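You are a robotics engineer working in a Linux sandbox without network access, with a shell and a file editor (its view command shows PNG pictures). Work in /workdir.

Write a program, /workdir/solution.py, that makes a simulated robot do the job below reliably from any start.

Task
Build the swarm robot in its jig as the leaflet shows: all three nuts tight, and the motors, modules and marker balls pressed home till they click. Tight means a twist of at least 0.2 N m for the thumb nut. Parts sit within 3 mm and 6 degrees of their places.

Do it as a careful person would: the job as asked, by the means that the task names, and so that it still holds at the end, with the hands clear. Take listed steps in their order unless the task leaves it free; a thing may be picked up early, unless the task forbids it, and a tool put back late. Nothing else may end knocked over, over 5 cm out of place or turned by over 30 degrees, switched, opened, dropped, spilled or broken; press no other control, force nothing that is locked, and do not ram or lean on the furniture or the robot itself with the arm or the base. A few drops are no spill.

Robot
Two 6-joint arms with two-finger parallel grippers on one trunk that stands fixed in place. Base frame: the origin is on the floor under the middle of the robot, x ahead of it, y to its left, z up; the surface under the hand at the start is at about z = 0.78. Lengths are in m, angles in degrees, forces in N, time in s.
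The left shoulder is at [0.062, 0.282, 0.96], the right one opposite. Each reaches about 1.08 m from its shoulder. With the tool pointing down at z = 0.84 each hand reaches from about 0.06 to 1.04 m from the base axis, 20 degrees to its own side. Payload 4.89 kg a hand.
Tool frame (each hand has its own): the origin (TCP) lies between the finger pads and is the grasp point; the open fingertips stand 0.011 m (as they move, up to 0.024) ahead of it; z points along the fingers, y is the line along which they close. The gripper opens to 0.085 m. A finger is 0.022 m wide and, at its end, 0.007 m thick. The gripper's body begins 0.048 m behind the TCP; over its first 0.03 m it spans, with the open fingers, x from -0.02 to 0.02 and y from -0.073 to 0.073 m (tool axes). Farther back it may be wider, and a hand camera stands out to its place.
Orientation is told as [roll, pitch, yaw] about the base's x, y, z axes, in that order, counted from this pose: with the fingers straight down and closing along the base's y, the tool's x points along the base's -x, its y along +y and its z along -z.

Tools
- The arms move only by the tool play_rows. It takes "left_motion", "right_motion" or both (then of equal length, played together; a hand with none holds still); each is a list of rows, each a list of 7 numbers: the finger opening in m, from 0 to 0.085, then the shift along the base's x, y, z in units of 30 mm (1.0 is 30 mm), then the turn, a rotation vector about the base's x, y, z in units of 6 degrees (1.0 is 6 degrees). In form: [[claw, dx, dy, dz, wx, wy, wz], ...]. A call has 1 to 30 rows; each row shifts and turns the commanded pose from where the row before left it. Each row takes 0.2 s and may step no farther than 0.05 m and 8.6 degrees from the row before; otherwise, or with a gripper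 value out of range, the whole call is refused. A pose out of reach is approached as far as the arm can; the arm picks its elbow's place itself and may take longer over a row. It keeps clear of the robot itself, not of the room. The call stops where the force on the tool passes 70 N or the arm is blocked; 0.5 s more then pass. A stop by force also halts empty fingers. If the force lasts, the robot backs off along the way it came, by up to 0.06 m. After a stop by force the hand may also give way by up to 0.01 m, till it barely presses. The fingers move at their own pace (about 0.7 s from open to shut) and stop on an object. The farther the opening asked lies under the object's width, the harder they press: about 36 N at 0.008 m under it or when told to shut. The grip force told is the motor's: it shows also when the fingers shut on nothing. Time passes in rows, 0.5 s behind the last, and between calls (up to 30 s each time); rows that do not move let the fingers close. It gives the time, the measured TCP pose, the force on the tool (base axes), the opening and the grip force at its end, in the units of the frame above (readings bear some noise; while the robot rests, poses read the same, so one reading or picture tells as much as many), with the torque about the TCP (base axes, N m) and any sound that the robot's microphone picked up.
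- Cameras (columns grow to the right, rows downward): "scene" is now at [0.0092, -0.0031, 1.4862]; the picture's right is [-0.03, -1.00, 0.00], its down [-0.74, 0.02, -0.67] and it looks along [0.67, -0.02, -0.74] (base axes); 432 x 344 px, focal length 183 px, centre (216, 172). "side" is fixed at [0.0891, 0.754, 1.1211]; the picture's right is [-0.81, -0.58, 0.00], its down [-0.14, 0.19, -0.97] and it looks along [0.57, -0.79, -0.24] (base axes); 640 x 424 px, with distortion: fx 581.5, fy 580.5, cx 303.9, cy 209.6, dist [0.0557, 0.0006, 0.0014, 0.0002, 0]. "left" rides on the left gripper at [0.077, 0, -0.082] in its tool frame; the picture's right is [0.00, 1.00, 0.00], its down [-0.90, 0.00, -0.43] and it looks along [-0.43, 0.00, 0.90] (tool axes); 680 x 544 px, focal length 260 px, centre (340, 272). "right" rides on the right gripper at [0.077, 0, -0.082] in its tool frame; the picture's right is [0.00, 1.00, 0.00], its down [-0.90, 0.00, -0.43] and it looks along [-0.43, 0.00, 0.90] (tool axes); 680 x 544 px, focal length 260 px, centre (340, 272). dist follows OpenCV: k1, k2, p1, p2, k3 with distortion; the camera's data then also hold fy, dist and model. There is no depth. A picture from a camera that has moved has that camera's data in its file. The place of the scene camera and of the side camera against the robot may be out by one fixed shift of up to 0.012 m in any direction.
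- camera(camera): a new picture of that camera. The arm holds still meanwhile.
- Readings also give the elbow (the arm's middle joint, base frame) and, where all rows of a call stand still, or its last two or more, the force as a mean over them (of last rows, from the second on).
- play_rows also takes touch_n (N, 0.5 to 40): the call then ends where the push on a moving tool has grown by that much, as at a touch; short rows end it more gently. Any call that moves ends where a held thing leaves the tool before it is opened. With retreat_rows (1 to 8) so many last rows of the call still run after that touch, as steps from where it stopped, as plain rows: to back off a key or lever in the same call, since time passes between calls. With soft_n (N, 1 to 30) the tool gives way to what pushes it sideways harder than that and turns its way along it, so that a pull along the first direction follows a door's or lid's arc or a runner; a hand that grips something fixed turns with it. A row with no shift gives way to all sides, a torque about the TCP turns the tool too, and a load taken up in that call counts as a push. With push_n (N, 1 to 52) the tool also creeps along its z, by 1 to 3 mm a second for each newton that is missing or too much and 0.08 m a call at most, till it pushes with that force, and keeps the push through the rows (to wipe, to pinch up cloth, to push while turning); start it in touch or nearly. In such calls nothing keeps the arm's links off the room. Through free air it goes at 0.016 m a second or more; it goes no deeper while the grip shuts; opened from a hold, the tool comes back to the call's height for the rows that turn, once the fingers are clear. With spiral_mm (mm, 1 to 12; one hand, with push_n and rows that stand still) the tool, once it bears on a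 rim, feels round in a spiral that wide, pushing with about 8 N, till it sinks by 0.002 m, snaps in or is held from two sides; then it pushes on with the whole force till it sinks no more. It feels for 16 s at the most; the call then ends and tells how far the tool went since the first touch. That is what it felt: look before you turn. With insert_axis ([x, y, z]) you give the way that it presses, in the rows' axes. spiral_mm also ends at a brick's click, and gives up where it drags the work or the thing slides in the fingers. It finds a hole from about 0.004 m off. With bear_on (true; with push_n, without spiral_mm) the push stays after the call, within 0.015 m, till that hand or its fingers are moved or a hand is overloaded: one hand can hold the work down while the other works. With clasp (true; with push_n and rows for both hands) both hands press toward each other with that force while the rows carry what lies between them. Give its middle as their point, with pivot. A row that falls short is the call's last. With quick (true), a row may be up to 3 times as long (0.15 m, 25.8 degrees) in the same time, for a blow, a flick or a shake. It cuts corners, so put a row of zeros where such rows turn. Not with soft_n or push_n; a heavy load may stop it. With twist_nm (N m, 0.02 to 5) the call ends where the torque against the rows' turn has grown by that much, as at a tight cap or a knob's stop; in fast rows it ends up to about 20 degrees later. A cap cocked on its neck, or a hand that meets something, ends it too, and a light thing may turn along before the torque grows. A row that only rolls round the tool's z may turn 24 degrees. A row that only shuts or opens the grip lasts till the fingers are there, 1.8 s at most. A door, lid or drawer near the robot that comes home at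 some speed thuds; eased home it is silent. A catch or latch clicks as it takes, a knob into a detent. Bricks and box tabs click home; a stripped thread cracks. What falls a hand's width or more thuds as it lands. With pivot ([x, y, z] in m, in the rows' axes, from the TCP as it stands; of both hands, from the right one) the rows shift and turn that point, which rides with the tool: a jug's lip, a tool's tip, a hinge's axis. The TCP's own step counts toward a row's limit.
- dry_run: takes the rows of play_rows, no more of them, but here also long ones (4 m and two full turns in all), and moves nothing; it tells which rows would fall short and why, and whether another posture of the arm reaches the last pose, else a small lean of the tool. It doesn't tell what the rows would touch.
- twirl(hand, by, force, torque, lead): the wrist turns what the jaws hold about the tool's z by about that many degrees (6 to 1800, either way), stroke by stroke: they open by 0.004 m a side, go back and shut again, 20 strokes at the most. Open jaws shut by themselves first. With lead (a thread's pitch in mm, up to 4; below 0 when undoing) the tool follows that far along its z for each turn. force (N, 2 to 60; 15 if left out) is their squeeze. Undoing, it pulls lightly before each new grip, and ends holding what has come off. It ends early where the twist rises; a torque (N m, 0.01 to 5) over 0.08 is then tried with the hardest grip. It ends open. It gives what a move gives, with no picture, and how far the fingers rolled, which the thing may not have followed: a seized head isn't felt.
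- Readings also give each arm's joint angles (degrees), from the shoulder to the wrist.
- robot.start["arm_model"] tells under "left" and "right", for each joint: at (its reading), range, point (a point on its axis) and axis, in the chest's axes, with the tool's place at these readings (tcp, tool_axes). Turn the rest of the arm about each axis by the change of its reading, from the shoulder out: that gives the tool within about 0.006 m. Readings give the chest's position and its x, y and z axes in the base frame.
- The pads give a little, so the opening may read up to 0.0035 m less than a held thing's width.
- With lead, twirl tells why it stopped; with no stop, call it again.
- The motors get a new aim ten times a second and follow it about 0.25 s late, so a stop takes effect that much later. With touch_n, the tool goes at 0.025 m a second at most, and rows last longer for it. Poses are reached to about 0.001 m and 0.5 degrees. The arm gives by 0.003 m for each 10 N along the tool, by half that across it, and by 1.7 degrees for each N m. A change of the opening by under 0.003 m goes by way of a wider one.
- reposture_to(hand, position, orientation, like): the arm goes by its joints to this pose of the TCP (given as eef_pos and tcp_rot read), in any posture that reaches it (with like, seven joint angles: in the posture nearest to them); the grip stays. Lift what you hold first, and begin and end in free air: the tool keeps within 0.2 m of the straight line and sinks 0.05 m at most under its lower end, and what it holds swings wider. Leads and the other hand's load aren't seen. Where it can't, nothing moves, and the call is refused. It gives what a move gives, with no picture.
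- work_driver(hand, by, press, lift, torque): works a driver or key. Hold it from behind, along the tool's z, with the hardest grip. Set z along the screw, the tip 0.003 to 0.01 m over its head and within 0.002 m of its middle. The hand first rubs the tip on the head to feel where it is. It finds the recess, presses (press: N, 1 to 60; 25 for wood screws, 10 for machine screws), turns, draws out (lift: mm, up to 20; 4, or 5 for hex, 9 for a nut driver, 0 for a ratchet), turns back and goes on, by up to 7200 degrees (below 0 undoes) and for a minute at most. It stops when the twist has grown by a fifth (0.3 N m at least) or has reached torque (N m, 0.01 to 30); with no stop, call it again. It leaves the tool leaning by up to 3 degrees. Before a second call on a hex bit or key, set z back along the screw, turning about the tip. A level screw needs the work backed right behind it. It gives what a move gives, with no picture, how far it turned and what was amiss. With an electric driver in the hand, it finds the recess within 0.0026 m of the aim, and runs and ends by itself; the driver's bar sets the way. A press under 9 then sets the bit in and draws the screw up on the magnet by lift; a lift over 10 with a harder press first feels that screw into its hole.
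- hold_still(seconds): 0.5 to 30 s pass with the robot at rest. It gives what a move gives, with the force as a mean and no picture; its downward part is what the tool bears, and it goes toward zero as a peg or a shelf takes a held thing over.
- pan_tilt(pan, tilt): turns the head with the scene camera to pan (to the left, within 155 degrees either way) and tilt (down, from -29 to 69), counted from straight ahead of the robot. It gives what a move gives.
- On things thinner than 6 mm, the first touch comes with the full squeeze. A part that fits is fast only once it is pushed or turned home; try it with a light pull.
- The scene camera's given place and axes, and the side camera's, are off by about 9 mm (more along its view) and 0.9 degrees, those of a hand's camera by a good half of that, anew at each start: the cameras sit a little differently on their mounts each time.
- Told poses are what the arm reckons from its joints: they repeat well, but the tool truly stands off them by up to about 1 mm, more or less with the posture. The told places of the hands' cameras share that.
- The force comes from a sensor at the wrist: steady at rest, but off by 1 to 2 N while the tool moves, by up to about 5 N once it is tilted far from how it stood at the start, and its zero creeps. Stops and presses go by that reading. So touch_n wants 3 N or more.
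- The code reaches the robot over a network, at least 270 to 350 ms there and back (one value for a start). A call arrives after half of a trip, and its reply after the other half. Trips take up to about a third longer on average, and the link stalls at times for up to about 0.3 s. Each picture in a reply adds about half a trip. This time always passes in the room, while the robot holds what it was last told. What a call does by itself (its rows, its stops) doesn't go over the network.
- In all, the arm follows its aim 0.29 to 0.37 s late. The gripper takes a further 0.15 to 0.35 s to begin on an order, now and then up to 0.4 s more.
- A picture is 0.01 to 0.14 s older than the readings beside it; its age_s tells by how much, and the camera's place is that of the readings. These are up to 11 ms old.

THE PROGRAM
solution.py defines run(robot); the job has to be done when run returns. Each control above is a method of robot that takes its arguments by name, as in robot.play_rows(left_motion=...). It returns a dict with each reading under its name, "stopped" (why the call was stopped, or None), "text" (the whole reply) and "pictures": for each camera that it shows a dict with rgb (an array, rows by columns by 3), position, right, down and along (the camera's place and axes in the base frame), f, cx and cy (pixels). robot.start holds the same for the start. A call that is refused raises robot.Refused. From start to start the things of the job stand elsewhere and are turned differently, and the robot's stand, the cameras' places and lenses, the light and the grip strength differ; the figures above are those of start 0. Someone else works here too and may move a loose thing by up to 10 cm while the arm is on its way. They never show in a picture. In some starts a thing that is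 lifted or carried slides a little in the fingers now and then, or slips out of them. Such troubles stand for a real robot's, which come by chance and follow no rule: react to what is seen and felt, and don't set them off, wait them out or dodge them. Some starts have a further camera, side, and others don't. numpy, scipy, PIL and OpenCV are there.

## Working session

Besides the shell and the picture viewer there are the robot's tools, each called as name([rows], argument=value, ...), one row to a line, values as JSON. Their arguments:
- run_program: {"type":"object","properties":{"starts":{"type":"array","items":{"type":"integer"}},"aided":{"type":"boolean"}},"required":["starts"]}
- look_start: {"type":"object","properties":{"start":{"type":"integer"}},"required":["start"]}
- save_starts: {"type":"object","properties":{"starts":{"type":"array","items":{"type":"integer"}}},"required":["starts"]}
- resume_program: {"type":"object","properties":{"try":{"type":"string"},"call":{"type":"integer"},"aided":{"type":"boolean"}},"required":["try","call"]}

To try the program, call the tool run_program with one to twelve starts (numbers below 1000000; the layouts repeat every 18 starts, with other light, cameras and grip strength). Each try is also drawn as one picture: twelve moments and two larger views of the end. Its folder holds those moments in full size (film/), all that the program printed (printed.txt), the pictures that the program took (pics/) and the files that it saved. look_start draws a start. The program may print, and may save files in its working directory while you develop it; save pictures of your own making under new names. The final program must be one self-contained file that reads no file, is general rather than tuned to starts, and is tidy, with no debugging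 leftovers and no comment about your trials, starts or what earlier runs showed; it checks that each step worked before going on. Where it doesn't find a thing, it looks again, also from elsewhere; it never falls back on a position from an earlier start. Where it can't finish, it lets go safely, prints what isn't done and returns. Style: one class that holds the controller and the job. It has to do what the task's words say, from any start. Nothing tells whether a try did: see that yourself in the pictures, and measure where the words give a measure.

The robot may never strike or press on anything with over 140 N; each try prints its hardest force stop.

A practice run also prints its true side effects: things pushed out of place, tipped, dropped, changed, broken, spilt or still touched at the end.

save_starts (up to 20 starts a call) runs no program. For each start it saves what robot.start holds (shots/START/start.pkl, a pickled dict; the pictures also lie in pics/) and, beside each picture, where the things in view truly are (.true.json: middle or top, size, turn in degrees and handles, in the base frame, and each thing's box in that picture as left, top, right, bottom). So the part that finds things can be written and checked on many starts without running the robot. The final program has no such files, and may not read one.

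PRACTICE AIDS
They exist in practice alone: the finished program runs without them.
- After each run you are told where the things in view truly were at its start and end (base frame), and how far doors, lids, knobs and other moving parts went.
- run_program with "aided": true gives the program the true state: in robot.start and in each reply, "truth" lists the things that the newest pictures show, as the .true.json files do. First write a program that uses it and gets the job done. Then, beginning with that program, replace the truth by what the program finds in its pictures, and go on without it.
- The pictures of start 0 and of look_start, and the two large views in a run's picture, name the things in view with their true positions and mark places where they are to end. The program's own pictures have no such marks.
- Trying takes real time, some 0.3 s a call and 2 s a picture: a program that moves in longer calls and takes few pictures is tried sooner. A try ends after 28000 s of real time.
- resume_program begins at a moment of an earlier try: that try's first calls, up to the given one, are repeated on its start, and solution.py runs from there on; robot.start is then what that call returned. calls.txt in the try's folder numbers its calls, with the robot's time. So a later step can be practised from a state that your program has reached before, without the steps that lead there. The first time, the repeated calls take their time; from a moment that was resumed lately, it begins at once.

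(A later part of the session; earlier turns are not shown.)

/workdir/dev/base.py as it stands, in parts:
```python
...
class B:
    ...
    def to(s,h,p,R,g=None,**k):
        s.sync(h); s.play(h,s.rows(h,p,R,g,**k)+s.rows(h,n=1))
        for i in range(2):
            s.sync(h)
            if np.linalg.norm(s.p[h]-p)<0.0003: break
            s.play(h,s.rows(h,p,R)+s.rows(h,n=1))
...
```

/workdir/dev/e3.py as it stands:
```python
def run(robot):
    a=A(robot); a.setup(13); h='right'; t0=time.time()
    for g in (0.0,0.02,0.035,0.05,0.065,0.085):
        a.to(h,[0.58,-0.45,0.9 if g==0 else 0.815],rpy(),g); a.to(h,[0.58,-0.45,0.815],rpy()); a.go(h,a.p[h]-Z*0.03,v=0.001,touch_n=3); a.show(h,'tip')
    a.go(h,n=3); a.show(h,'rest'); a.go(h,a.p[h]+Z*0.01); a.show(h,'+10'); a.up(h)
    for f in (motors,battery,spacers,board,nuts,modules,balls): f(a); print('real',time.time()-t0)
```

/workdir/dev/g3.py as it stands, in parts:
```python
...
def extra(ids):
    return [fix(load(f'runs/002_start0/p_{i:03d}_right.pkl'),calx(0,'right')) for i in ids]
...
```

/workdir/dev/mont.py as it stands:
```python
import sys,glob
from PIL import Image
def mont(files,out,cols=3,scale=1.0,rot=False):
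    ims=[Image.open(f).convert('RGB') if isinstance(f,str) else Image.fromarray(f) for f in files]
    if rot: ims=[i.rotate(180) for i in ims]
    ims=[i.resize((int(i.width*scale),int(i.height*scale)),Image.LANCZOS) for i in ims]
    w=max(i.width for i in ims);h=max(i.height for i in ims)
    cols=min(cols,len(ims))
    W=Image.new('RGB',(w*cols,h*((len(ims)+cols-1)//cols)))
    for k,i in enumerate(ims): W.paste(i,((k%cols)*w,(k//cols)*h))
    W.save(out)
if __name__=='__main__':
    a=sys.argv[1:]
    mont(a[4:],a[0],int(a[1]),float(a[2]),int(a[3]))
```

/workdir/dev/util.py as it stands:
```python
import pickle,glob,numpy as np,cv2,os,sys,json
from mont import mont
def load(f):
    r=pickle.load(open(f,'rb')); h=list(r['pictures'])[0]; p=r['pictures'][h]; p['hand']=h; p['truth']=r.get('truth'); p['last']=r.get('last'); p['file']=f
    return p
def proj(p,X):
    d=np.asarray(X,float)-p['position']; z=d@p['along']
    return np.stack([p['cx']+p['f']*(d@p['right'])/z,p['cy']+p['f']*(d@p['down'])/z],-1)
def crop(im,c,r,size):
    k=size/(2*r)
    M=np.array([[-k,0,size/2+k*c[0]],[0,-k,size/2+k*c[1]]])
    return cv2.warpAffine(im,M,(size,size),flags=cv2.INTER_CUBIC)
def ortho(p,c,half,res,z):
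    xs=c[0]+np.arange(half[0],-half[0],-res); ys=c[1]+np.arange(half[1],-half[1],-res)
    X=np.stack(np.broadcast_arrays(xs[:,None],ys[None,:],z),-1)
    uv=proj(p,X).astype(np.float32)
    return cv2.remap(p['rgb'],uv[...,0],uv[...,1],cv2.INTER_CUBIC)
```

```bash
cd /workdir; cat runs/006_start13/printed.txt | cut -c1-420
```

```text
tip 14.7 [0.1, -530.3, 24.0] [0.1, 0.1, 0.0] F [-0.1, -0.6, 1.2] Tz 0.01 g 0.0 33.0 {'stopped': "stopped in row 13 (right hand): the force on the tool changed by as much as was asked; the commanded pose now lies on the row's line, as far along as the tool got", 'stopped in row 13 (right hand)': "the force on the tool changed by as much as was asked; the commanded pose now lies on the row's line, as far along as the t
tip 27.9 [0.3, -529.6, 24.3] [0.0, 0.1, 0.0] F [0.2, 0.2, 0.7] Tz 0.01 g 0.0201 0.1 {'stopped': "stopped in row 14 (right hand): the force on the tool changed by as much as was asked; the commanded pose now lies on the row's line, as far along as the tool got", 'stopped in row 14 (right hand)': "the force on the tool changed by as much as was asked; the commanded pose now lies on the row's line, as far along as the t
tip 40.5 [-0.5, -529.5, 23.1] [0.0, 0.1, 0.0] F [0.3, 0.1, 1.0] Tz 0.04 g 0.035 0.1 {'stopped': "stopped in row 14 (right hand): the force on the tool changed by as much as was asked; the commanded pose now lies on the row's line, as far along as the tool got", 'stopped in row 14 (right hand)': "the force on the tool changed by as much as was asked; the commanded pose now lies on the row's line, as far along as the t
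tip 53.5 [-0.2, -529.4, 21.1] [-0.3, 0.2, 0.0] F [0.3, 0.2, 0.4] Tz 0.01 g 0.0502 0.2 {'stopped': "stopped in row 16 (right hand): the force on the tool changed by as much as was asked; the commanded pose now lies on the row's line, as far along as the tool got", 'stopped in row 16 (right hand)': "the force on the tool changed by as much as was asked; the commanded pose now lies on the row's line, as far along as the
tip 66.5 [-0.1, -530.6, 18.0] [-0.2, 0.2, 0.0] F [-0.2, 0.0, 0.9] Tz 0.01 g 0.0654 0.1 {'stopped': "stopped in row 20 (right hand): the force on the tool changed by as much as was asked; the commanded pose now lies on the row's line, as far along as the tool got", 'stopped in row 20 (right hand)': "the force on the tool changed by as much as was asked; the commanded pose now lies on the row's line, as far along as th
tip 81.5 [-0.9, -529.9, 11.2] [-0.2, 0.1, 0.0] F [0.5, -0.5, 0.9] Tz -0.01 g 0.0851 0.1 {'stopped': "stopped in row 26 (right hand): the force on the tool changed by as much as was asked; the commanded pose now lies on the row's line, as far along as the tool got", 'stopped in row 26 (right hand)': "the force on the tool changed by as much as was asked; the commanded pose now lies on the row's line, as far along as t
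rest 83.2 [-0.9, -529.8, 11.3] [-0.3, 0.1, 0.0] F [0.3, -0.1, 0.5] Tz -0.01 g 0.0851 0.2 
+10 84.5 [-0.9, -529.7, 20.9] [-0.3, 0.1, 0.0] F [-0.1, -0.1, -0.3] Tz 0.0 g 0.0851 0.1 
motor right
 grip 103.3 [-79.7, -431.5, 37.6] [0.1, -11.9, -69.0] F [0.1, 0.4, 0.5] Tz 0.0 g 0.0201 44.7 
 lift 105.8 [-80.1, -431.4, 169.2] [0.1, -11.9, -69.0] F [0.1, 0.2, -0.9] Tz -0.01 g 0.0201 43.2 
 goal tcp [-22. -43.  57.]
 hover 113.3 [-22.1, -42.9, 71.2] [0.1, 0.0, -89.7] F [-0.1, 0.0, -0.6] Tz 0.02 g 0.0201 44.0 
 touch 116.7 [-21.7, -42.4, 59.6] [0.0, -0.1, -89.7] F [-0.8, 0.7, 0.0] Tz 0.01 g 0.0201 44.1 {'stopped': "stopped in row 9 (right hand): the force on the tool changed by as much as was asked; the commanded pose now lies on the row's line, as far along as the tool got", 'heard': 'snap', 'stopped in row 9 (right hand)': "the force on the tool changed by as much as was asked; the commanded pose now lies on the row's li
 push15 123.1 [-21.4, -41.4, 59.5] [0.1, -0.5, -89.8] F [-0.8, 0.3, 1.0] Tz 0.04 g 0.0201 44.2 {'stopped': 'stopped in row 5 (right hand): it sank and bears again, or is held from two sides; the commanded pose is now the measured one', 'the right tool went since the first touch': [0.0003, 0.001, 0.0], 'stopped in row 5 (right hand)': 'it sank and bears again, or is held from two sides; the commanded pose is now the m
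 push30 125.1 [-21.4, -41.3, 59.3] [0.1, -0.5, -89.8] F [-6.7, -4.5, 28.6] Tz 0.03 g 0.0201 43.5 
 open 128.0 [-21.3, -41.3, 59.5] [0.1, -0.6, -89.8] F [-0.4, -0.2, 0.2] Tz 0.01 g 0.03 0.0 
 -> [([-21.0, -47.0, 36.0], -90.0, 0), ([0.0, 0.0, 43.0], -90.0, 0)]
motor left
 grip 149.4 [37.8, 272.3, 46.4] [0.0, -12.0, -90.9] F [-0.4, -0.6, 1.0] Tz 0.02 g 0.0201 44.1 
 lift 151.8 [38.0, 272.1, 170.2] [0.0, -12.0, -90.9] F [0.0, 0.0, -0.3] Tz 0.0 g 0.0201 43.9 
 goal tcp [-22.  43.  57.]
 hover 163.3 [-22.1, 42.7, 71.5] [0.1, 0.1, 89.7] F [0.0, 0.7, -0.1] Tz 0.0 g 0.0201 44.3 
 touch 166.6 [-21.8, 42.3, 58.6] [0.0, 0.0, 89.7] F [1.1, -1.5, -2.2] Tz 0.01 g 0.0201 43.5 {'stopped': "stopped in row 9 (left hand): the force on the tool changed by as much as was asked; the commanded pose now lies on the row's line, as far along as the tool got", 'heard': 'snap', 'stopped in row 9 (left hand)': "the force on the tool changed by as much as was asked; the commanded pose now lies on the row's line, 
 push15 173.8 [-21.3, 41.0, 58.7] [0.0, -0.2, 89.2] F [-0.7, 0.3, 0.2] Tz 0.15 g 0.0201 43.8 {'stopped': 'stopped in row 5 (left hand): it sank and bears again, or is held from two sides; the commanded pose is now the measured one', 'the left tool went since the first touch': [0.0005, -0.0013, 0.0], 'stopped in row 5 (left hand)': 'it sank and bears again, or is held from two sides; the commanded pose is now the meas
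 push30 175.9 [-21.2, 41.0, 58.6] [0.0, -0.2, 89.2] F [-7.6, 4.7, 30.6] Tz 0.18 g 0.0201 43.7 
 open 178.9 [-21.3, 41.0, 58.7] [0.0, -0.2, 89.2] F [-0.4, 1.3, -0.2] Tz -0.01 g 0.03 0.0 
 -> [([-21.0, 47.0, 36.0], -90.0, 0), ([-21.0, -47.0, 36.0], -90.0, 0), ([1.0, 0.0, 43.0], -90.0, 0)]
real 130.64939284324646
battery
 grip 195.8 [110.8, 453.0, 32.9] [0.3, 0.0, -14.2] F [0.2, 0.1, 0.5] Tz -0.01 g 0.0338 42.5 
 lift 198.2 [111.0, 453.1, 170.1] [0.3, 0.0, -14.2] F [0.1, 0.8, -0.7] Tz -0.01 g 0.0338 42.3 
 goal tcp [33.  0. 57.]
 hover 207.6 [32.4, 0.1, 71.3] [-0.1, 0.2, -89.9] F [0.3, 0.5, -0.7] Tz 0.0 g 0.0338 43.0 
 touch 210.9 [33.2, -0.6, 58.8] [-0.1, 0.1, -89.9] F [0.3, -0.2, 0.7] Tz 0.02 g 0.0338 43.4 {'stopped': "stopped in row 10 (left hand): the force on the tool changed by as much as was asked; the commanded pose now lies on the row's line, as far along as the tool got", 'stopped in row 10 (left hand)': "the force on the tool changed by as much as was asked; the commanded pose now lies on the row's line, as far along as
 push10 217.4 [31.1, 2.0, 59.1] [0.6, -0.1, -90.0] F [1.3, -1.2, 0.5] Tz 0.02 g 0.0338 43.2 {'stopped': 'stopped in row 5 (left hand): it sank and bears again, or is held from two sides; the commanded pose is now the measured one', 'the left tool went since the first touch': [-0.0019, 0.0027, 0.0002], 'stopped in row 5 (left hand)': 'it sank and bears again, or is held from two sides; the commanded pose is now the me
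 open 219.5 [31.1, 2.0, 59.1] [0.6, -0.1, -90.0] F [0.2, 0.1, -0.2] Tz 0.0 g 0.0441 0.1 
 -> [([31.0, 1.0, 37.0], -90.0, 0), ([0.0, 1.0, 43.0], -90.0, 0)]
real 169.0817632675171
spacer
 grip 238.8 [-148.8, -97.3, 44.1] [0.2, 0.1, -0.1] F [-0.3, 0.2, 0.6] Tz 0.02 g 0.0137 28.4 
 lift 241.3 [-149.6, -97.1, 169.6] [0.2, 0.1, -0.1] F [0.3, 0.3, -0.3] Tz -0.01 g 0.0137 28.2 
 goal tcp [62. 50. 68.]
 hover 249.2 [62.2, 51.0, 122.9] [-0.2, 0.1, 0.2] F [0.9, 0.2, 0.8] Tz -0.02 g 0.0137 28.9 
 touch 256.6 [62.1, 50.7, 69.3] [-0.2, 0.0, 0.2] F [-0.1, -0.3, 1.5] Tz -0.01 g 0.0137 28.7 {'stopped': "stopped in row 30 (left hand): the force on the tool changed by as much as was asked; the commanded pose now lies on the row's line, as far along as the tool got", 'stopped in row 30 (left hand)': "the force on the tool changed by as much as was asked; the commanded pose now lies on the row's line, as far along as
 open 258.7 [62.1, 50.7, 69.3] [-0.2, 0.1, 0.2] F [-0.6, -0.1, 0.6] Tz 0.0 g 0.0236 0.0 
 -> [([-115.0, 13.0, 27.0], 61.0, 0), ([62.0, 51.0, 43.0], 66.0, 0), ([0.0, 1.0, 43.0], -90.0, 0)]
spacer
 grip 270.5 [-114.8, 12.9, 52.9] [-0.2, 0.2, 0.2] F [-0.1, 0.9, 0.7] Tz 0.01 g 0.0141 32.3 
 lift 272.7 [-115.0, 12.8, 170.1] [-0.2, 0.2, 0.2] F [-0.2, -0.1, 0.8] Tz -0.02 g 0.0141 32.2 
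 goal tcp [ 62. -50.  68.]
 hover 280.4 [62.1, -50.5, 123.7] [0.2, 0.2, 0.2] F [-0.2, 1.2, 0.6] Tz 0.02 g 0.0141 32.3 
 touch 287.8 [62.2, -49.9, 68.9] [-0.2, 0.2, 0.2] F [0.3, 0.3, 1.5] Tz -0.02 g 0.0141 31.9 {'stopped': "stopped in row 30 (left hand): the force on the tool changed by as much as was asked; the commanded pose now lies on the row's line, as far along as the tool got", 'stopped in row 30 (left hand)': "the force on the tool changed by as much as was asked; the commanded pose now lies on the row's line, as far along as 
 open 289.9 [62.2, -49.9, 68.9] [-0.3, 0.2, 0.2] F [0.4, 0.4, 0.8] Tz -0.01 g 0.0236 0.0 
 -> [([63.0, -50.0, 43.0], 61.0, 0), ([62.0, 51.0, 43.0], 66.0, 0), ([0.0, 1.0, 43.0], -90.0, 0)]
spacer
 grip 309.2 [16.8, 444.2, 44.2] [0.0, -0.1, 0.2] F [0.5, 0.6, 0.8] Tz 0.0 g 0.0141 31.7 
 lift 311.7 [17.0, 444.9, 170.9] [0.1, -0.1, 0.2] F [0.0, -0.1, 0.3] Tz 0.0 g 0.0141 32.2 
 goal tcp [-62.   0.  68.]
 hover 320.6 [-62.0, 0.0, 123.2] [0.3, 0.3, -0.3] F [0.0, 0.2, 1.1] Tz 0.01 g 0.0141 31.7 
 touch 327.9 [-62.1, 0.0, 69.3] [0.3, 0.3, -0.3] F [0.4, 0.6, 1.4] Tz 0.02 g 0.0141 31.8 {'stopped': "stopped in row 29 (left hand): the force on the tool changed by as much as was asked; the commanded pose now lies on the row's line, as far along as the tool got", 'stopped in row 29 (left hand)': "the force on the tool changed by as much as was asked; the commanded pose now lies on the row's line, as far along as th
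 open 330.1 [-62.1, 0.0, 69.3] [0.3, 0.3, -0.3] F [-0.2, 0.5, 0.4] Tz 0.01 g 0.0239 0.1 
 -> [([-62.0, 0.0, 43.0], 130.0, 0), ([63.0, -50.0, 43.0], 61.0, 0), ([62.0, 51.0, 43.0], 66.0, 0), ([0.0, 1.0, 43.0], -90.0, 0)]
real 251.55117225646973
board
 grip 353.6 [8.4, -185.0, 49.4] [0.0, 0.0, -0.3] F [-0.3, 0.1, -0.1] Tz 0.02 g 0.0258 43.2 
 lift 356.1 [7.9, -185.2, 169.9] [0.0, 0.1, -0.3] F [0.0, 0.1, -1.7] Tz 0.0 g 0.0258 43.0 
 goal tcp [ 8.  0. 91.]
 hover 363.7 [7.4, 0.3, 110.8] [0.1, 0.0, 0.2] F [0.2, 0.1, -1.5] Tz 0.01 g 0.0258 43.1 
 touch 367.8 [7.7, 0.6, 91.7] [0.1, 0.0, 0.2] F [0.3, 0.0, 0.0] Tz 0.02 g 0.0258 43.0 {'stopped': "stopped in row 13 (right hand): the force on the tool changed by as much as was asked; the commanded pose now lies on the row's line, as far along as the tool got", 'stopped in row 13 (right hand)': "the force on the tool changed by as much as was asked; the commanded pose now lies on the row's line, as far along as the
 push10 385.4 [7.6, 0.6, 91.5] [0.1, -0.2, -1.1] F [-0.8, -4.2, 6.7] Tz 0.46 g 0.0258 43.7 {'the right tool went since the first touch': [-0.0002, 0.0, -0.0001]}
 open 388.3 [7.6, 0.5, 91.5] [0.1, -0.2, -1.1] F [0.1, 0.0, -0.3] Tz 0.01 g 0.0361 0.1 
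 -> [([-1.0, 1.0, 82.0], -91.0, 0), ([0.0, 1.0, 43.0], -90.0, 0)]
real 316.32752680778503
nut
 grip 408.5 [-61.9, 148.1, 37.2] [0.0, 0.0, 0.0] F [-0.5, 0.4, 1.1] Tz 0.01 g 0.0255 43.1 
 lift 410.9 [-62.6, 148.0, 170.4] [0.0, 0.0, 0.0] F [-0.8, 0.2, -0.3] Tz -0.01 g 0.0255 43.4 
 goal tcp [62. 50. 91.]
 hover 418.5 [61.8, 49.8, 109.5] [0.0, 0.0, 0.0] F [-0.9, 0.4, 0.2] Tz 0.03 g 0.0255 43.5 
 touch 421.6 [61.8, 49.9, 97.6] [0.0, 0.0, 0.0] F [0.1, 1.0, 1.5] Tz 0.01 g 0.0255 43.3 {'stopped': "stopped in row 8 (left hand): the force on the tool changed by as much as was asked; the commanded pose now lies on the row's line, as far along as the tool got", 'stopped in row 8 (left hand)': "the force on the tool changed by as much as was asked; the commanded pose now lies on the row's line, as far along as the t
 push8 428.1 [62.9, 50.5, 97.7] [0.1, 0.4, 0.0] F [-1.8, 0.3, 0.8] Tz 0.02 g 0.0255 43.1 {'stopped': 'stopped in row 5 (left hand): it sank and bears again, or is held from two sides; the commanded pose is now the measured one', 'the left tool went since the first touch': [0.0009, 0.0007, 0.0], 'stopped in row 5 (left hand)': 'it sank and bears again, or is held from two sides; the commanded pose is now the measured 
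 twirl 497.1 [62.3, 50.4, 95.4] [-0.2, -0.1, -169.5] F [0.5, 0.3, 0.7] Tz 0.0 g 0.0384 0.0 {'fingers rolled': 1070.0, 'strokes': 7}
 twirl 563.8 [63.1, 50.2, 93.5] [-0.3, -0.4, -168.6] F [0.0, 0.3, 1.1] Tz 0.01 g 0.038 0.1 {'fingers rolled': 900.0, 'strokes': 6}
 twirl 599.8 [62.8, 49.7, 93.3] [-0.3, 0.1, -28.0] F [-0.2, 0.2, 0.9] Tz 0.0 g 0.0376 0.1 {'stopped': 'the twist at the wrist rose to the torque asked for', 'fingers rolled': 200.0, 'strokes': 4}
 open 602.3 [62.8, 49.7, 93.3] [-0.3, 0.1, -28.0] F [-0.5, 0.0, 0.7] Tz 0.01 g 0.0361 0.1 
 -> [([62.0, 50.0, 70.0], -28.0, 0), ([0.0, 0.0, 43.0], -90.0, 0)]
nut
 grip 620.1 [-29.0, 217.9, 37.0] [0.1, 0.0, 0.0] F [-0.4, 0.4, 0.8] Tz -0.02 g 0.0247 43.1 
 lift 622.6 [-29.6, 217.6, 170.0] [0.1, 0.0, 0.0] F [-0.4, 0.4, 0.1] Tz -0.02 g 0.0247 43.0 
 goal tcp [ 62. -50.  91.]
 hover 630.9 [62.4, -50.3, 109.4] [0.2, -0.4, 0.0] F [-0.5, 0.4, 0.4] Tz 0.0 g 0.0247 42.7 
 touch 634.2 [62.4, -49.8, 97.4] [0.1, -0.3, 0.0] F [0.7, -0.1, 1.3] Tz 0.02 g 0.0247 42.9 {'stopped': "stopped in row 9 (left hand): the force on the tool changed by as much as was asked; the commanded pose now lies on the row's line, as far along as the tool got", 'stopped in row 9 (left hand)': "the force on the tool changed by as much as was asked; the commanded pose now lies on the row's line, as far along as th
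 push8 641.0 [62.7, -50.3, 97.3] [0.3, -0.3, 0.5] F [-1.8, 2.2, 1.5] Tz -0.01 g 0.0247 42.9 {'stopped': 'stopped in row 5 (left hand): it sank and bears again, or is held from two sides; the commanded pose is now the measured one', 'the left tool went since the first touch': [0.0003, -0.0005, -0.0001], 'stopped in row 5 (left hand)': 'it sank and bears again, or is held from two sides; the commanded pose is now the m
 twirl 708.0 [62.6, -49.4, 95.6] [0.7, 0.4, -169.1] F [0.1, 0.2, 0.5] Tz 0.01 g 0.0376 0.0 {'fingers rolled': 1070.0, 'strokes': 7}
 twirl 773.8 [62.5, -49.8, 93.9] [0.1, -0.4, -168.3] F [0.2, 0.6, 0.8] Tz -0.01 g 0.0376 0.2 {'fingers rolled': 900.0, 'strokes': 6}
 twirl 810.0 [62.0, -49.5, 93.9] [0.1, 0.1, -33.6] F [-0.3, 0.0, 0.2] Tz -0.01 g 0.038 0.0 {'stopped': 'the twist at the wrist rose to the torque asked for', 'fingers rolled': 210.0, 'strokes': 4}
 open 812.3 [62.0, -49.4, 93.9] [0.1, 0.1, -33.6] F [-0.1, 0.1, 0.2] Tz 0.0 g 0.0365 0.1 
 -> [([62.0, 51.0, 70.0], -28.0, 0), ([62.0, -49.0, 70.0], 146.0, 0), ([0.0, 0.0, 43.0], -90.0, 0)]
nut
 grip 831.5 [41.2, 371.2, 37.8] [-0.4, 0.0, 0.0] F [0.0, 0.1, 1.2] Tz 0.02 g 0.0247 42.8 
 lift 833.9 [40.5, 371.0, 169.5] [-0.4, 0.0, 0.0] F [-0.1, -0.1, 0.1] Tz -0.03 g 0.0247 43.2 
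 goal tcp [-62.   0.  91.]
 hover 839.6 [-61.9, 0.0, 109.1] [0.0, 0.1, 0.0] F [0.1, -0.2, 0.9] Tz 0.01 g 0.0247 42.7 
 touch 842.7 [-62.0, -0.1, 98.0] [0.0, 0.1, 0.0] F [0.1, -0.3, 1.4] Tz 0.0 g 0.0247 43.0 {'stopped': "stopped in row 8 (left hand): the force on the tool changed by as much as was asked; the commanded pose now lies on the row's line, as far along as the tool got", 'stopped in row 8 (left hand)': "the force on the tool changed by as much as was asked; the commanded pose now lies on the row's line, as far along as the 
 push8 848.5 [-62.5, -0.6, 97.9] [-0.2, -0.5, 0.0] F [0.9, -0.9, 0.7] Tz -0.01 g 0.0247 43.0 {'stopped': 'stopped in row 5 (left hand): it sank and bears again, or is held from two sides; the commanded pose is now the measured one', 'the left tool went since the first touch': [-0.0005, -0.0005, 0.0], 'stopped in row 5 (left hand)': 'it sank and bears again, or is held from two sides; the commanded pose is now the mea
 twirl 916.9 [-61.9, -0.2, 96.4] [0.2, -0.1, -169.6] F [0.2, -0.3, 0.1] Tz -0.03 g 0.0376 0.0 {'fingers rolled': 1070.0, 'strokes': 7}
 twirl 981.8 [-62.5, -0.9, 94.3] [-0.5, 0.1, -169.0] F [-0.3, -0.3, 0.7] Tz -0.01 g 0.0376 0.1 {'fingers rolled': 900.0, 'strokes': 6}
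 twirl 1018.0 [-62.0, -0.6, 94.0] [0.5, 0.1, -32.9] F [-0.1, 0.2, 0.5] Tz -0.02 g 0.038 0.1 {'stopped': 'the twist at the wrist rose to the torque asked for', 'fingers rolled': 209.0, 'strokes': 4}
 open 1020.4 [-62.0, -0.6, 94.0] [0.5, 0.1, -32.9] F [-0.4, 0.3, 0.3] Tz -0.03 g 0.0361 0.0 
 -> [([-62.0, 0.0, 70.0], -177.0, 0), ([62.0, 51.0, 70.0], -28.0, 0), ([62.0, -49.0, 70.0], 147.0, 0), ([0.0, 0.0, 43.0], -90.0, 0)]
real 1341.347418308258
radio module
 grip 1038.6 [93.6, 139.7, 45.1] [0.3, -0.1, 41.5] F [-0.4, 0.1, 0.6] Tz -0.01 g 0.0129 27.2 
 lift 1041.0 [93.5, 139.7, 169.9] [0.3, -0.1, 41.5] F [-0.5, 0.9, 0.3] Tz -0.03 g 0.0129 26.9 
 goal tcp [  0.  42. 100.]
 hover 1047.9 [0.0, 42.2, 113.8] [0.2, 0.1, -90.2] F [-0.4, 0.4, 0.8] Tz -0.03 g 0.0129 26.7 
 touch 1050.9 [0.2, 42.2, 106.1] [0.2, 0.1, -90.2] F [0.0, -0.2, -0.1] Tz 0.0 g 0.0129 26.8 {'stopped': "stopped in row 7 (left hand): the force on the tool changed by as much as was asked; the commanded pose now lies on the row's line, as far along as the tool got", 'stopped in row 7 (left hand)': "the force on the tool changed by as much as was asked; the commanded pose now lies on the row's line, as far along as t
 push12 1059.8 [1.2, 42.7, 104.4] [-0.8, 0.2, -90.3] F [-0.8, 0.2, 0.7] Tz 0.0 g 0.0129 27.0 {'stopped': 'stopped in row 5 (left hand): it sank and bears again, or is held from two sides; the commanded pose is now the measured one', 'the left tool went since the first touch': [0.0011, 0.0006, -0.0016], 'stopped in row 5 (left hand)': 'it sank and bears again, or is held from two sides; the commanded pose is now the m
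 push25 1061.9 [1.3, 42.9, 101.1] [-0.6, 0.1, -90.2] F [-5.5, 2.5, 23.9] Tz -0.03 g 0.0129 26.7 {'heard': 'snap'}
 open 1064.3 [2.1, 43.0, 101.3] [-0.7, 0.1, -90.2] F [-0.2, 0.5, 0.4] Tz 0.0 g 0.0228 0.1 
 -> [([1.0, 43.0, 79.0], -90.0, 0), ([1.0, 1.0, 43.0], -90.0, 0)]
sensor module
 grip 1085.8 [-122.7, -363.7, 44.5] [0.0, 0.1, 66.8] F [0.5, 0.4, -0.1] Tz 0.01 g 0.0133 33.3 
 lift 1088.3 [-123.7, -363.8, 170.1] [0.0, 0.1, 66.8] F [0.0, 0.3, -0.6] Tz 0.0 g 0.0133 33.0 
 goal tcp [  0. -42. 100.]
 hover 1096.7 [0.7, -41.4, 113.4] [-0.3, 0.0, 89.6] F [-0.2, 0.8, -0.3] Tz 0.01 g 0.0129 32.5 
 touch 1099.6 [0.0, -41.2, 105.6] [-0.2, 0.0, 89.6] F [0.0, 0.4, 0.0] Tz 0.0 g 0.0129 32.5 {'stopped': "stopped in row 7 (right hand): the force on the tool changed by as much as was asked; the commanded pose now lies on the row's line, as far along as the tool got", 'stopped in row 7 (right hand)': "the force on the tool changed by as much as was asked; the commanded pose now lies on the row's line, as far along as 
 push12 1109.3 [-1.9, -41.9, 103.3] [-1.6, -0.7, 89.5] F [0.7, 1.1, -0.3] Tz -0.03 g 0.0129 33.2 {'stopped': 'stopped in row 5 (right hand): it sank and bears again, or is held from two sides; the commanded pose is now the measured one', 'the right tool went since the first touch': [-0.002, -0.001, -0.0017], 'stopped in row 5 (right hand)': 'it sank and bears again, or is held from two sides; the commanded pose is no
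 push25 1111.4 [-1.9, -41.8, 100.7] [-1.7, -0.5, 89.6] F [-4.4, -3.0, 24.4] Tz 0.0 g 0.0129 33.1 {'heard': 'snap'}
 open 1113.9 [-1.8, -41.8, 100.9] [-1.5, -0.5, 89.6] F [-0.2, 0.6, -0.3] Tz 0.0 g 0.0228 0.0 
 -> [([-1.0, -42.0, 79.0], -90.0, 1), ([0.0, 0.0, 43.0], -90.0, 0)]
real 1519.9857122898102
ball
 grip 1132.1 [-109.6, -89.8, 41.3] [0.1, -0.1, -0.2] F [0.1, 0.3, -0.6] Tz -0.01 g 0.0106 0.1 
 lift 1134.6 [-110.4, -89.9, 170.3] [0.1, -0.1, -0.2] F [0.2, 0.2, -0.5] Tz -0.02 g 0.0106 0.0 
 goal tcp [ 68.   0. 122.]
 hover 1142.0 [67.5, 0.4, 136.0] [0.1, 0.0, -0.2] F [0.0, 0.3, -0.2] Tz 0.01 g 0.0106 0.0 
 touch 1145.8 [67.4, 0.4, 118.0] [0.1, 0.0, -0.2] F [0.2, 0.4, -0.1] Tz 0.01 g 0.0106 0.0 
 push12 1165.2 [62.9, -1.0, 87.4] [0.1, -0.1, -0.8] F [1.1, 1.8, 8.6] Tz 0.0 g 0.0106 0.0 {'the right tool went since the first touch': [-0.0046, -0.0014, 0.0]}
 push25 1167.3 [62.9, -0.9, 87.2] [0.2, -0.2, -0.8] F [-2.5, -0.7, 26.0] Tz -0.01 g 0.011 1.0 
 open 1170.4 [62.9, -0.9, 87.6] [0.1, -0.2, -0.8] F [-0.4, 0.2, -0.4] Tz 0.01 g 0.0289 0.1 
 -> [([0.0, 0.0, 43.0], -90.0, 0)]
ball
 grip 1188.9 [82.5, -291.4, 42.2] [0.2, 0.2, 0.2] F [0.0, 0.3, -0.1] Tz 0.0 g 0.0182 43.4 
 lift 1191.4 [82.8, -291.3, 170.4] [0.2, 0.2, 0.2] F [0.1, 0.1, -0.4] Tz -0.02 g 0.0182 43.7 
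 goal tcp [-62.  52. 116.]
 hover 1197.2 [-62.0, 52.0, 129.8] [-0.1, 0.1, 0.2] F [-0.3, 0.2, -0.1] Tz 0.01 g 0.0182 43.9 
 touch 1200.7 [-62.7, 52.2, 116.6] [0.0, 0.1, 0.1] F [0.1, 0.3, 0.5] Tz 0.0 g 0.0182 43.7 {'stopped': "stopped in row 10 (right hand): the force on the tool changed by as much as was asked; the commanded pose now lies on the row's line, as far along as the tool got", 'heard': 'snap', 'stopped in row 10 (right hand)': "the force on the tool changed by as much as was asked; the commanded pose now lies on the row's line
 push12 1209.9 [-64.1, 53.1, 116.6] [0.0, -1.2, 0.5] F [5.3, 0.2, -2.4] Tz 0.03 g 0.0182 43.7 {'stopped': 'stopped in row 5 (right hand): it sank and bears again, or is held from two sides; the commanded pose is now the measured one', 'the right tool went since the first touch': [-0.0014, 0.0007, 0.0001], 'stopped in row 5 (right hand)': 'it sank and bears again, or is held from two sides; the commanded pose is now t
 push25 1211.9 [-63.8, 53.9, 116.3] [0.1, -1.8, 0.5] F [0.6, -1.8, 24.8] Tz -0.02 g 0.0182 43.3 
 open 1214.8 [-63.9, 53.3, 116.3] [0.3, -1.8, 0.4] F [0.0, 0.5, -0.4] Tz 0.01 g 0.0289 0.1 
 -> [([-63.0, 53.0, 97.0], 101.0, 0), ([0.0, 1.0, 43.0], -90.0, 0)]
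ball
 grip 1231.8 [106.0, -250.1, 42.1] [0.1, -0.2, -0.3] F [-0.4, 0.0, -0.5] Tz 0.01 g 0.0186 43.8 
 lift 1234.2 [106.2, -250.0, 170.0] [0.1, -0.2, -0.3] F [-0.1, 0.2, -0.8] Tz -0.01 g 0.0186 43.5 
 goal tcp [-62. -52. 128.]
STOP {'stopped': 'stopped in row 7 (right hand): the held thing left the tool; the commanded pose is now the measured one', 'heard': 'thud', 'stopped in row 7 (right hand)': 'the held thing left the tool; the commanded pose is now the measured one'}
 hover 1240.6 [-61.9, -51.9, 141.9] [0.3, -0.1, 0.0] F [-0.4, 0.1, -0.6] Tz 0.0 g 0.011 0.1 
 touch 1244.2 [-61.3, -51.7, 124.6] [0.3, 0.0, 0.0] F [0.0, 0.3, -0.1] Tz 0.01 g 0.011 0.0 
 push12 1254.8 [-60.6, -53.2, 87.5] [1.0, -0.1, 0.0] F [-0.1, 4.3, 0.7] Tz -0.01 g 0.0087 4.8 {'stopped': 'stopped in row 5 (right hand): it sank and bears again, or is held from two sides; the commanded pose is now the measured one', 'the right tool went since the first touch': [0.0007, -0.0018, 0.0], 'stopped in row 5 (right hand)': 'it sank and bears again, or is held from two sides; the commanded pose is now the 
 push25 1256.9 [-60.6, -53.0, 87.2] [1.0, -0.2, 0.1] F [-5.1, 0.1, 25.0] Tz -0.03 g 0.0087 3.7 
 open 1259.8 [-60.5, -52.4, 87.7] [0.8, -0.1, 0.1] F [0.2, -0.2, -0.5] Tz -0.02 g 0.0293 0.1 
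 -> [([-62.0, 52.0, 97.0], 102.0, 0), ([1.0, 0.0, 43.0], -90.0, 0)]
real 1856.696827173233
```

```bash
cd /workdir
cat > dev/t.py <<'E'
from util import *
from scipy.spatial.transform import Rotation as Rot
np.set_printoptions(suppress=True,precision=1)
old=None
for f in sorted(glob.glob('runs/006_start13/p_0*')):
    p=load(f);L=p['last'];h=p['hand']
    R=Rot.from_euler('xyz',L[h+'_tcp_rot'],degrees=True).as_matrix()@np.diag([-1,1,-1.])
    t=min(p['truth'],key=lambda t:np.linalg.norm(np.array(t['centre'])-L[h+'_eef_pos']-R[:,2]*0.02))
    b=[t['centre'] for t in p['truth'] if t['name']=='marker ball' and t['centre'][0]<0.48]
    if b and b!=old: print('BALL',L['t'],b); old=b
    if 'held' in f or 'hover' in f: print(f[-13:-4],t['name'],R.T@(np.array(t['centre'])-L[h+'_eef_pos'])*1e3,t['tilt'],end='\n' if 'hover' in f else ' | ')
fs=sorted(glob.glob('runs/006_start13/p_0*hover*'))
mont([load(fs[i])['rgb'][60:500,120:560] for i in (0,2,3,6,7,10,11,13)],'pics/m.png',4,1,True)
E
python3 dev/t.py
```

```text
BALL 97.5 [[0.47, -0.01, 0.802]]
_002_held gear motor [-6.   0.3 21.9] 12 | 003_hover gear motor [-5.1  0.  23.2] 2
_006_held gear motor [-5.5  0.2 22.8] 12 | 007_hover gear motor [-5.3 -0.1 22.5] 0
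_010_held battery pack [-0.  -0.2 22.1] 0 | 011_hover battery pack [-0.2 -0.4 22.3] 0
_014_held spacer [-0.6  0.  25.6] 0 | 015_hover spacer [ 0.2  0.1 25.9] 1
_018_held spacer [-0.1  0.3 26.1] 0 | 019_hover spacer [ 0.   0.4 26.7] 0
_022_held spacer [-1.   0.1 25.9] 1 | 023_hover spacer [-0.1 -0.1 26.2] 1
_026_held circuit board [8.9 0.2 9.9] 0 | 027_hover circuit board [8.4 0.7 9.8] 0
_030_held thumb nut [-0.6  0.  21.4] 0 | 031_hover thumb nut [-0.2  0.2 21.5] 0
_034_held thumb nut [ 0.4  0.4 21. ] 0 | 035_hover thumb nut [-0.5  0.2 21.4] 0
_038_held thumb nut [ 0.5  0.2 21.5] 1 | 039_hover thumb nut [ 0.1  0.  22.1] 0
_042_held radio module [-0.5 -0.2 21.9] 0 | 043_hover radio module [-0.2 -0.1 21.8] 0
_046_held sensor module [-0.1 -0.7 21.1] 0 | 047_hover sensor module [-0.4 -0.2 21.4] 0
BALL 1134.6 [[0.474, -0.07, 0.802]]
_050_held thumb nut [-47.9  89.9 100.5] 0 | 051_hover thumb nut [ 5.7 49.5 66.1] 0
_054_held marker ball [-0.3  0.2 19.4] 0 | 055_hover marker ball [-1.   0.  19.8] 1
_058_held marker ball [ 0.3 -0.  20. ] 0 | 059_hover thumb nut [ 0.2 52.5 72.2] 0
```

View /workdir/pics/m.png

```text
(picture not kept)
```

```bash
cd /workdir; mkdir -p dev/src
cat > dev/src/00_head.py <<'E'
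"""Builds the swarm robot in its jig, step by step as the leaflet shows.

Lengths are in mm and angles in degrees, and poses are 4 x 4 matrices; metres
appear only where the robot is spoken to. Everything is found with the hand
cameras, by fitting solid models of the kit's parts to their pictures.
"""
import functools
import itertools
from types import SimpleNamespace as Record

import cv2
import numpy as np
from numpy.linalg import inv, norm
from scipy.optimize import least_squares
from scipy.spatial import ConvexHull
from scipy.spatial.transform import Rotation

cv2.setNumThreads(1)

E
cat > dev/src/10_geometry.py <<'E'

# ---------------------------------------------------------------- geometry

UP = np.array([0.0, 0.0, 1.0])
FINGERS_DOWN = np.diag([-1.0, 1.0, -1.0, 1.0])


def shift(x=0.0, y=0.0, z=0.0):
    pose = np.eye(4)
    pose[:3, 3] = x, y, z
    return pose


def turn(x=0.0, y=0.0, z=0.0):
    """The pose that turns by this rotation vector."""
    pose = np.eye(4)
    pose[:3, :3] = cv2.Rodrigues(np.radians([x, y, z]))[0]
    return pose


def place(pose, points):
    return np.asarray(points, float) @ pose[:3, :3].T + pose[:3, 3]


def moved_to(pose, position):
    pose = pose.copy()
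    pose[:3, 3] = position
    return pose


def unit(vectors):
    return vectors / np.maximum(norm(vectors, axis=-1, keepdims=True), 1e-12)


def angle(a, b):
    return np.degrees(np.arccos(np.clip(unit(a) @ unit(b), -1, 1)))


def swing(a, b):
    """The shortest rotation vector that takes direction a to direction b."""
    return unit(np.cross(a, b)) * angle(a, b)


def tilt(pose):
    return angle(pose[:3, 2], UP)


def heading(vector):
    return np.degrees(np.arctan2(vector[1], vector[0]))


def wrapped(degrees):
    return (degrees + 180) % 360 - 180


def step_between(a, b):
    """The shift and the rotation vector, in base axes, from pose a to pose b."""
    return b[:3, 3] - a[:3, 3], Rotation.from_matrix(b[:3, :3] @ a[:3, :3].T).as_rotvec(degrees=True)


def distance(a, b):
    return norm(a[:3, 3] - b[:3, 3])


def directions(count):
    """Unit vectors spread evenly over the sphere."""
    z = (np.arange(count) + 0.5) / count * 2 - 1
    around = np.arange(count) * np.pi * (3 - np.sqrt(5))
    return np.c_[np.sqrt(1 - z * z) * np.cos(around), np.sqrt(1 - z * z) * np.sin(around), z]


def solid(colour, *point_sets):
    """The convex solid that spans these points."""
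    points = np.concatenate(point_sets)
    return Record(colour=colour, points=points, planes=np.unique(ConvexHull(points).equations.round(5), axis=0))


def box(centre, size, rounding=0.0):
    corners = np.array(list(itertools.product((-1, 1), repeat=3)))
    bulge = unit(np.array(list(itertools.product((0.0, 1.0), repeat=3))[1:])) if rounding else np.zeros((1, 3))
    return (centre + corners[:, None] * (np.array(size) / 2 + rounding * (bulge - 1))).reshape(-1, 3)


def cylinder(diameter, low, high, at=(0, 0), sides=24):
    around = np.arange(sides) * 2 * np.pi / sides
    ring = np.array(at) + diameter / 2 * np.c_[np.cos(around), np.sin(around)]
    return np.concatenate([np.c_[ring, np.full(sides, z)] for z in (low, high)])


def wheel(diameter, low, high):
    """A cylinder along x."""
    return cylinder(diameter, low, high, sides=32)[:, [2, 0, 1]]


def box_surface(low, high, spacing):
    """Points that cover the faces of a box."""
    axes = [np.linspace(a, b, int(np.ceil(abs(b - a) / spacing)) + 1) for a, b in zip(low, high)]
    points = np.stack(np.meshgrid(*axes), -1).reshape(-1, 3)
    return points[(np.isclose(points, low) | np.isclose(points, high)).any(1)]

E
cat > dev/t.py <<'E'
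from geo import *
from g3 import extra
# leaflet corners (pixel in rotated montage coordinates), gripper outline check
P=extra(range(1,7))
def tri(obs):
    return least_squares(lambda X:np.concatenate([proj(P[i],X)-[679-u,543-v] for i,u,v in obs]),[0.95,0,0.9]).x*1e3-[680,-20,780]
print('TL',tri([(0,232,204),(2,814-680,204),(4,1396-1360,206),(1,233,612-544),(5,1393-1360,612-544)]))
print('BL',tri([(1,209,1000-544),(3,777-680,1001-544)]))
print('TR',tri([(4,1944-1360,208)]*1+[(4,1944-1360,208)]))
for f in sorted(glob.glob('runs/006_start13/p_0*'))[46:51]:
    p=load(f); print(f[-13:],p['last']['t'],[t['centre'] for t in p['truth'] if t['name']=='marker ball'])
E
python3 dev/t.py
cat > dev/t2.py <<'E'
from util import *
o=[]
for s in range(18):
    d=pickle.load(open(f'shots/{s}/start.pkl','rb')); c=[t['centre'] for t in json.load(open(f'shots/{s}/pics/000_side.true.json'))['things'] if t['name']=='robot chassis'][0]
    o.append(ortho(d['pictures']['scene'],(c[0]+0.25,c[1]),(0.5,0.75),0.005,0.78))
mont(o,'pics/m.png',6)
E
python3 dev/t2.py
```

```text
TL [344.51 167.9  265.09]
BL [196.87 177.93   5.51]
TR [1093.62 -980.51  105.67]
047_hover.pkl 1096.7 [[0.47, -0.01, 0.802], [0.663, -0.211, 0.802], [0.686, -0.17, 0.802]]
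_048_done.pkl 1115.7 [[0.47, -0.01, 0.802], [0.663, -0.211, 0.802], [0.686, -0.17, 0.802]]
p_049_pre.pkl 1124.5 [[0.47, -0.01, 0.802], [0.663, -0.211, 0.802], [0.686, -0.17, 0.802]]
_050_held.pkl 1134.6 [[0.474, -0.07, 0.802], [0.663, -0.211, 0.802], [0.686, -0.17, 0.802]]
051_hover.pkl 1142.0 [[0.474, -0.07, 0.802], [0.663, -0.211, 0.802], [0.686, -0.17, 0.802]]
```

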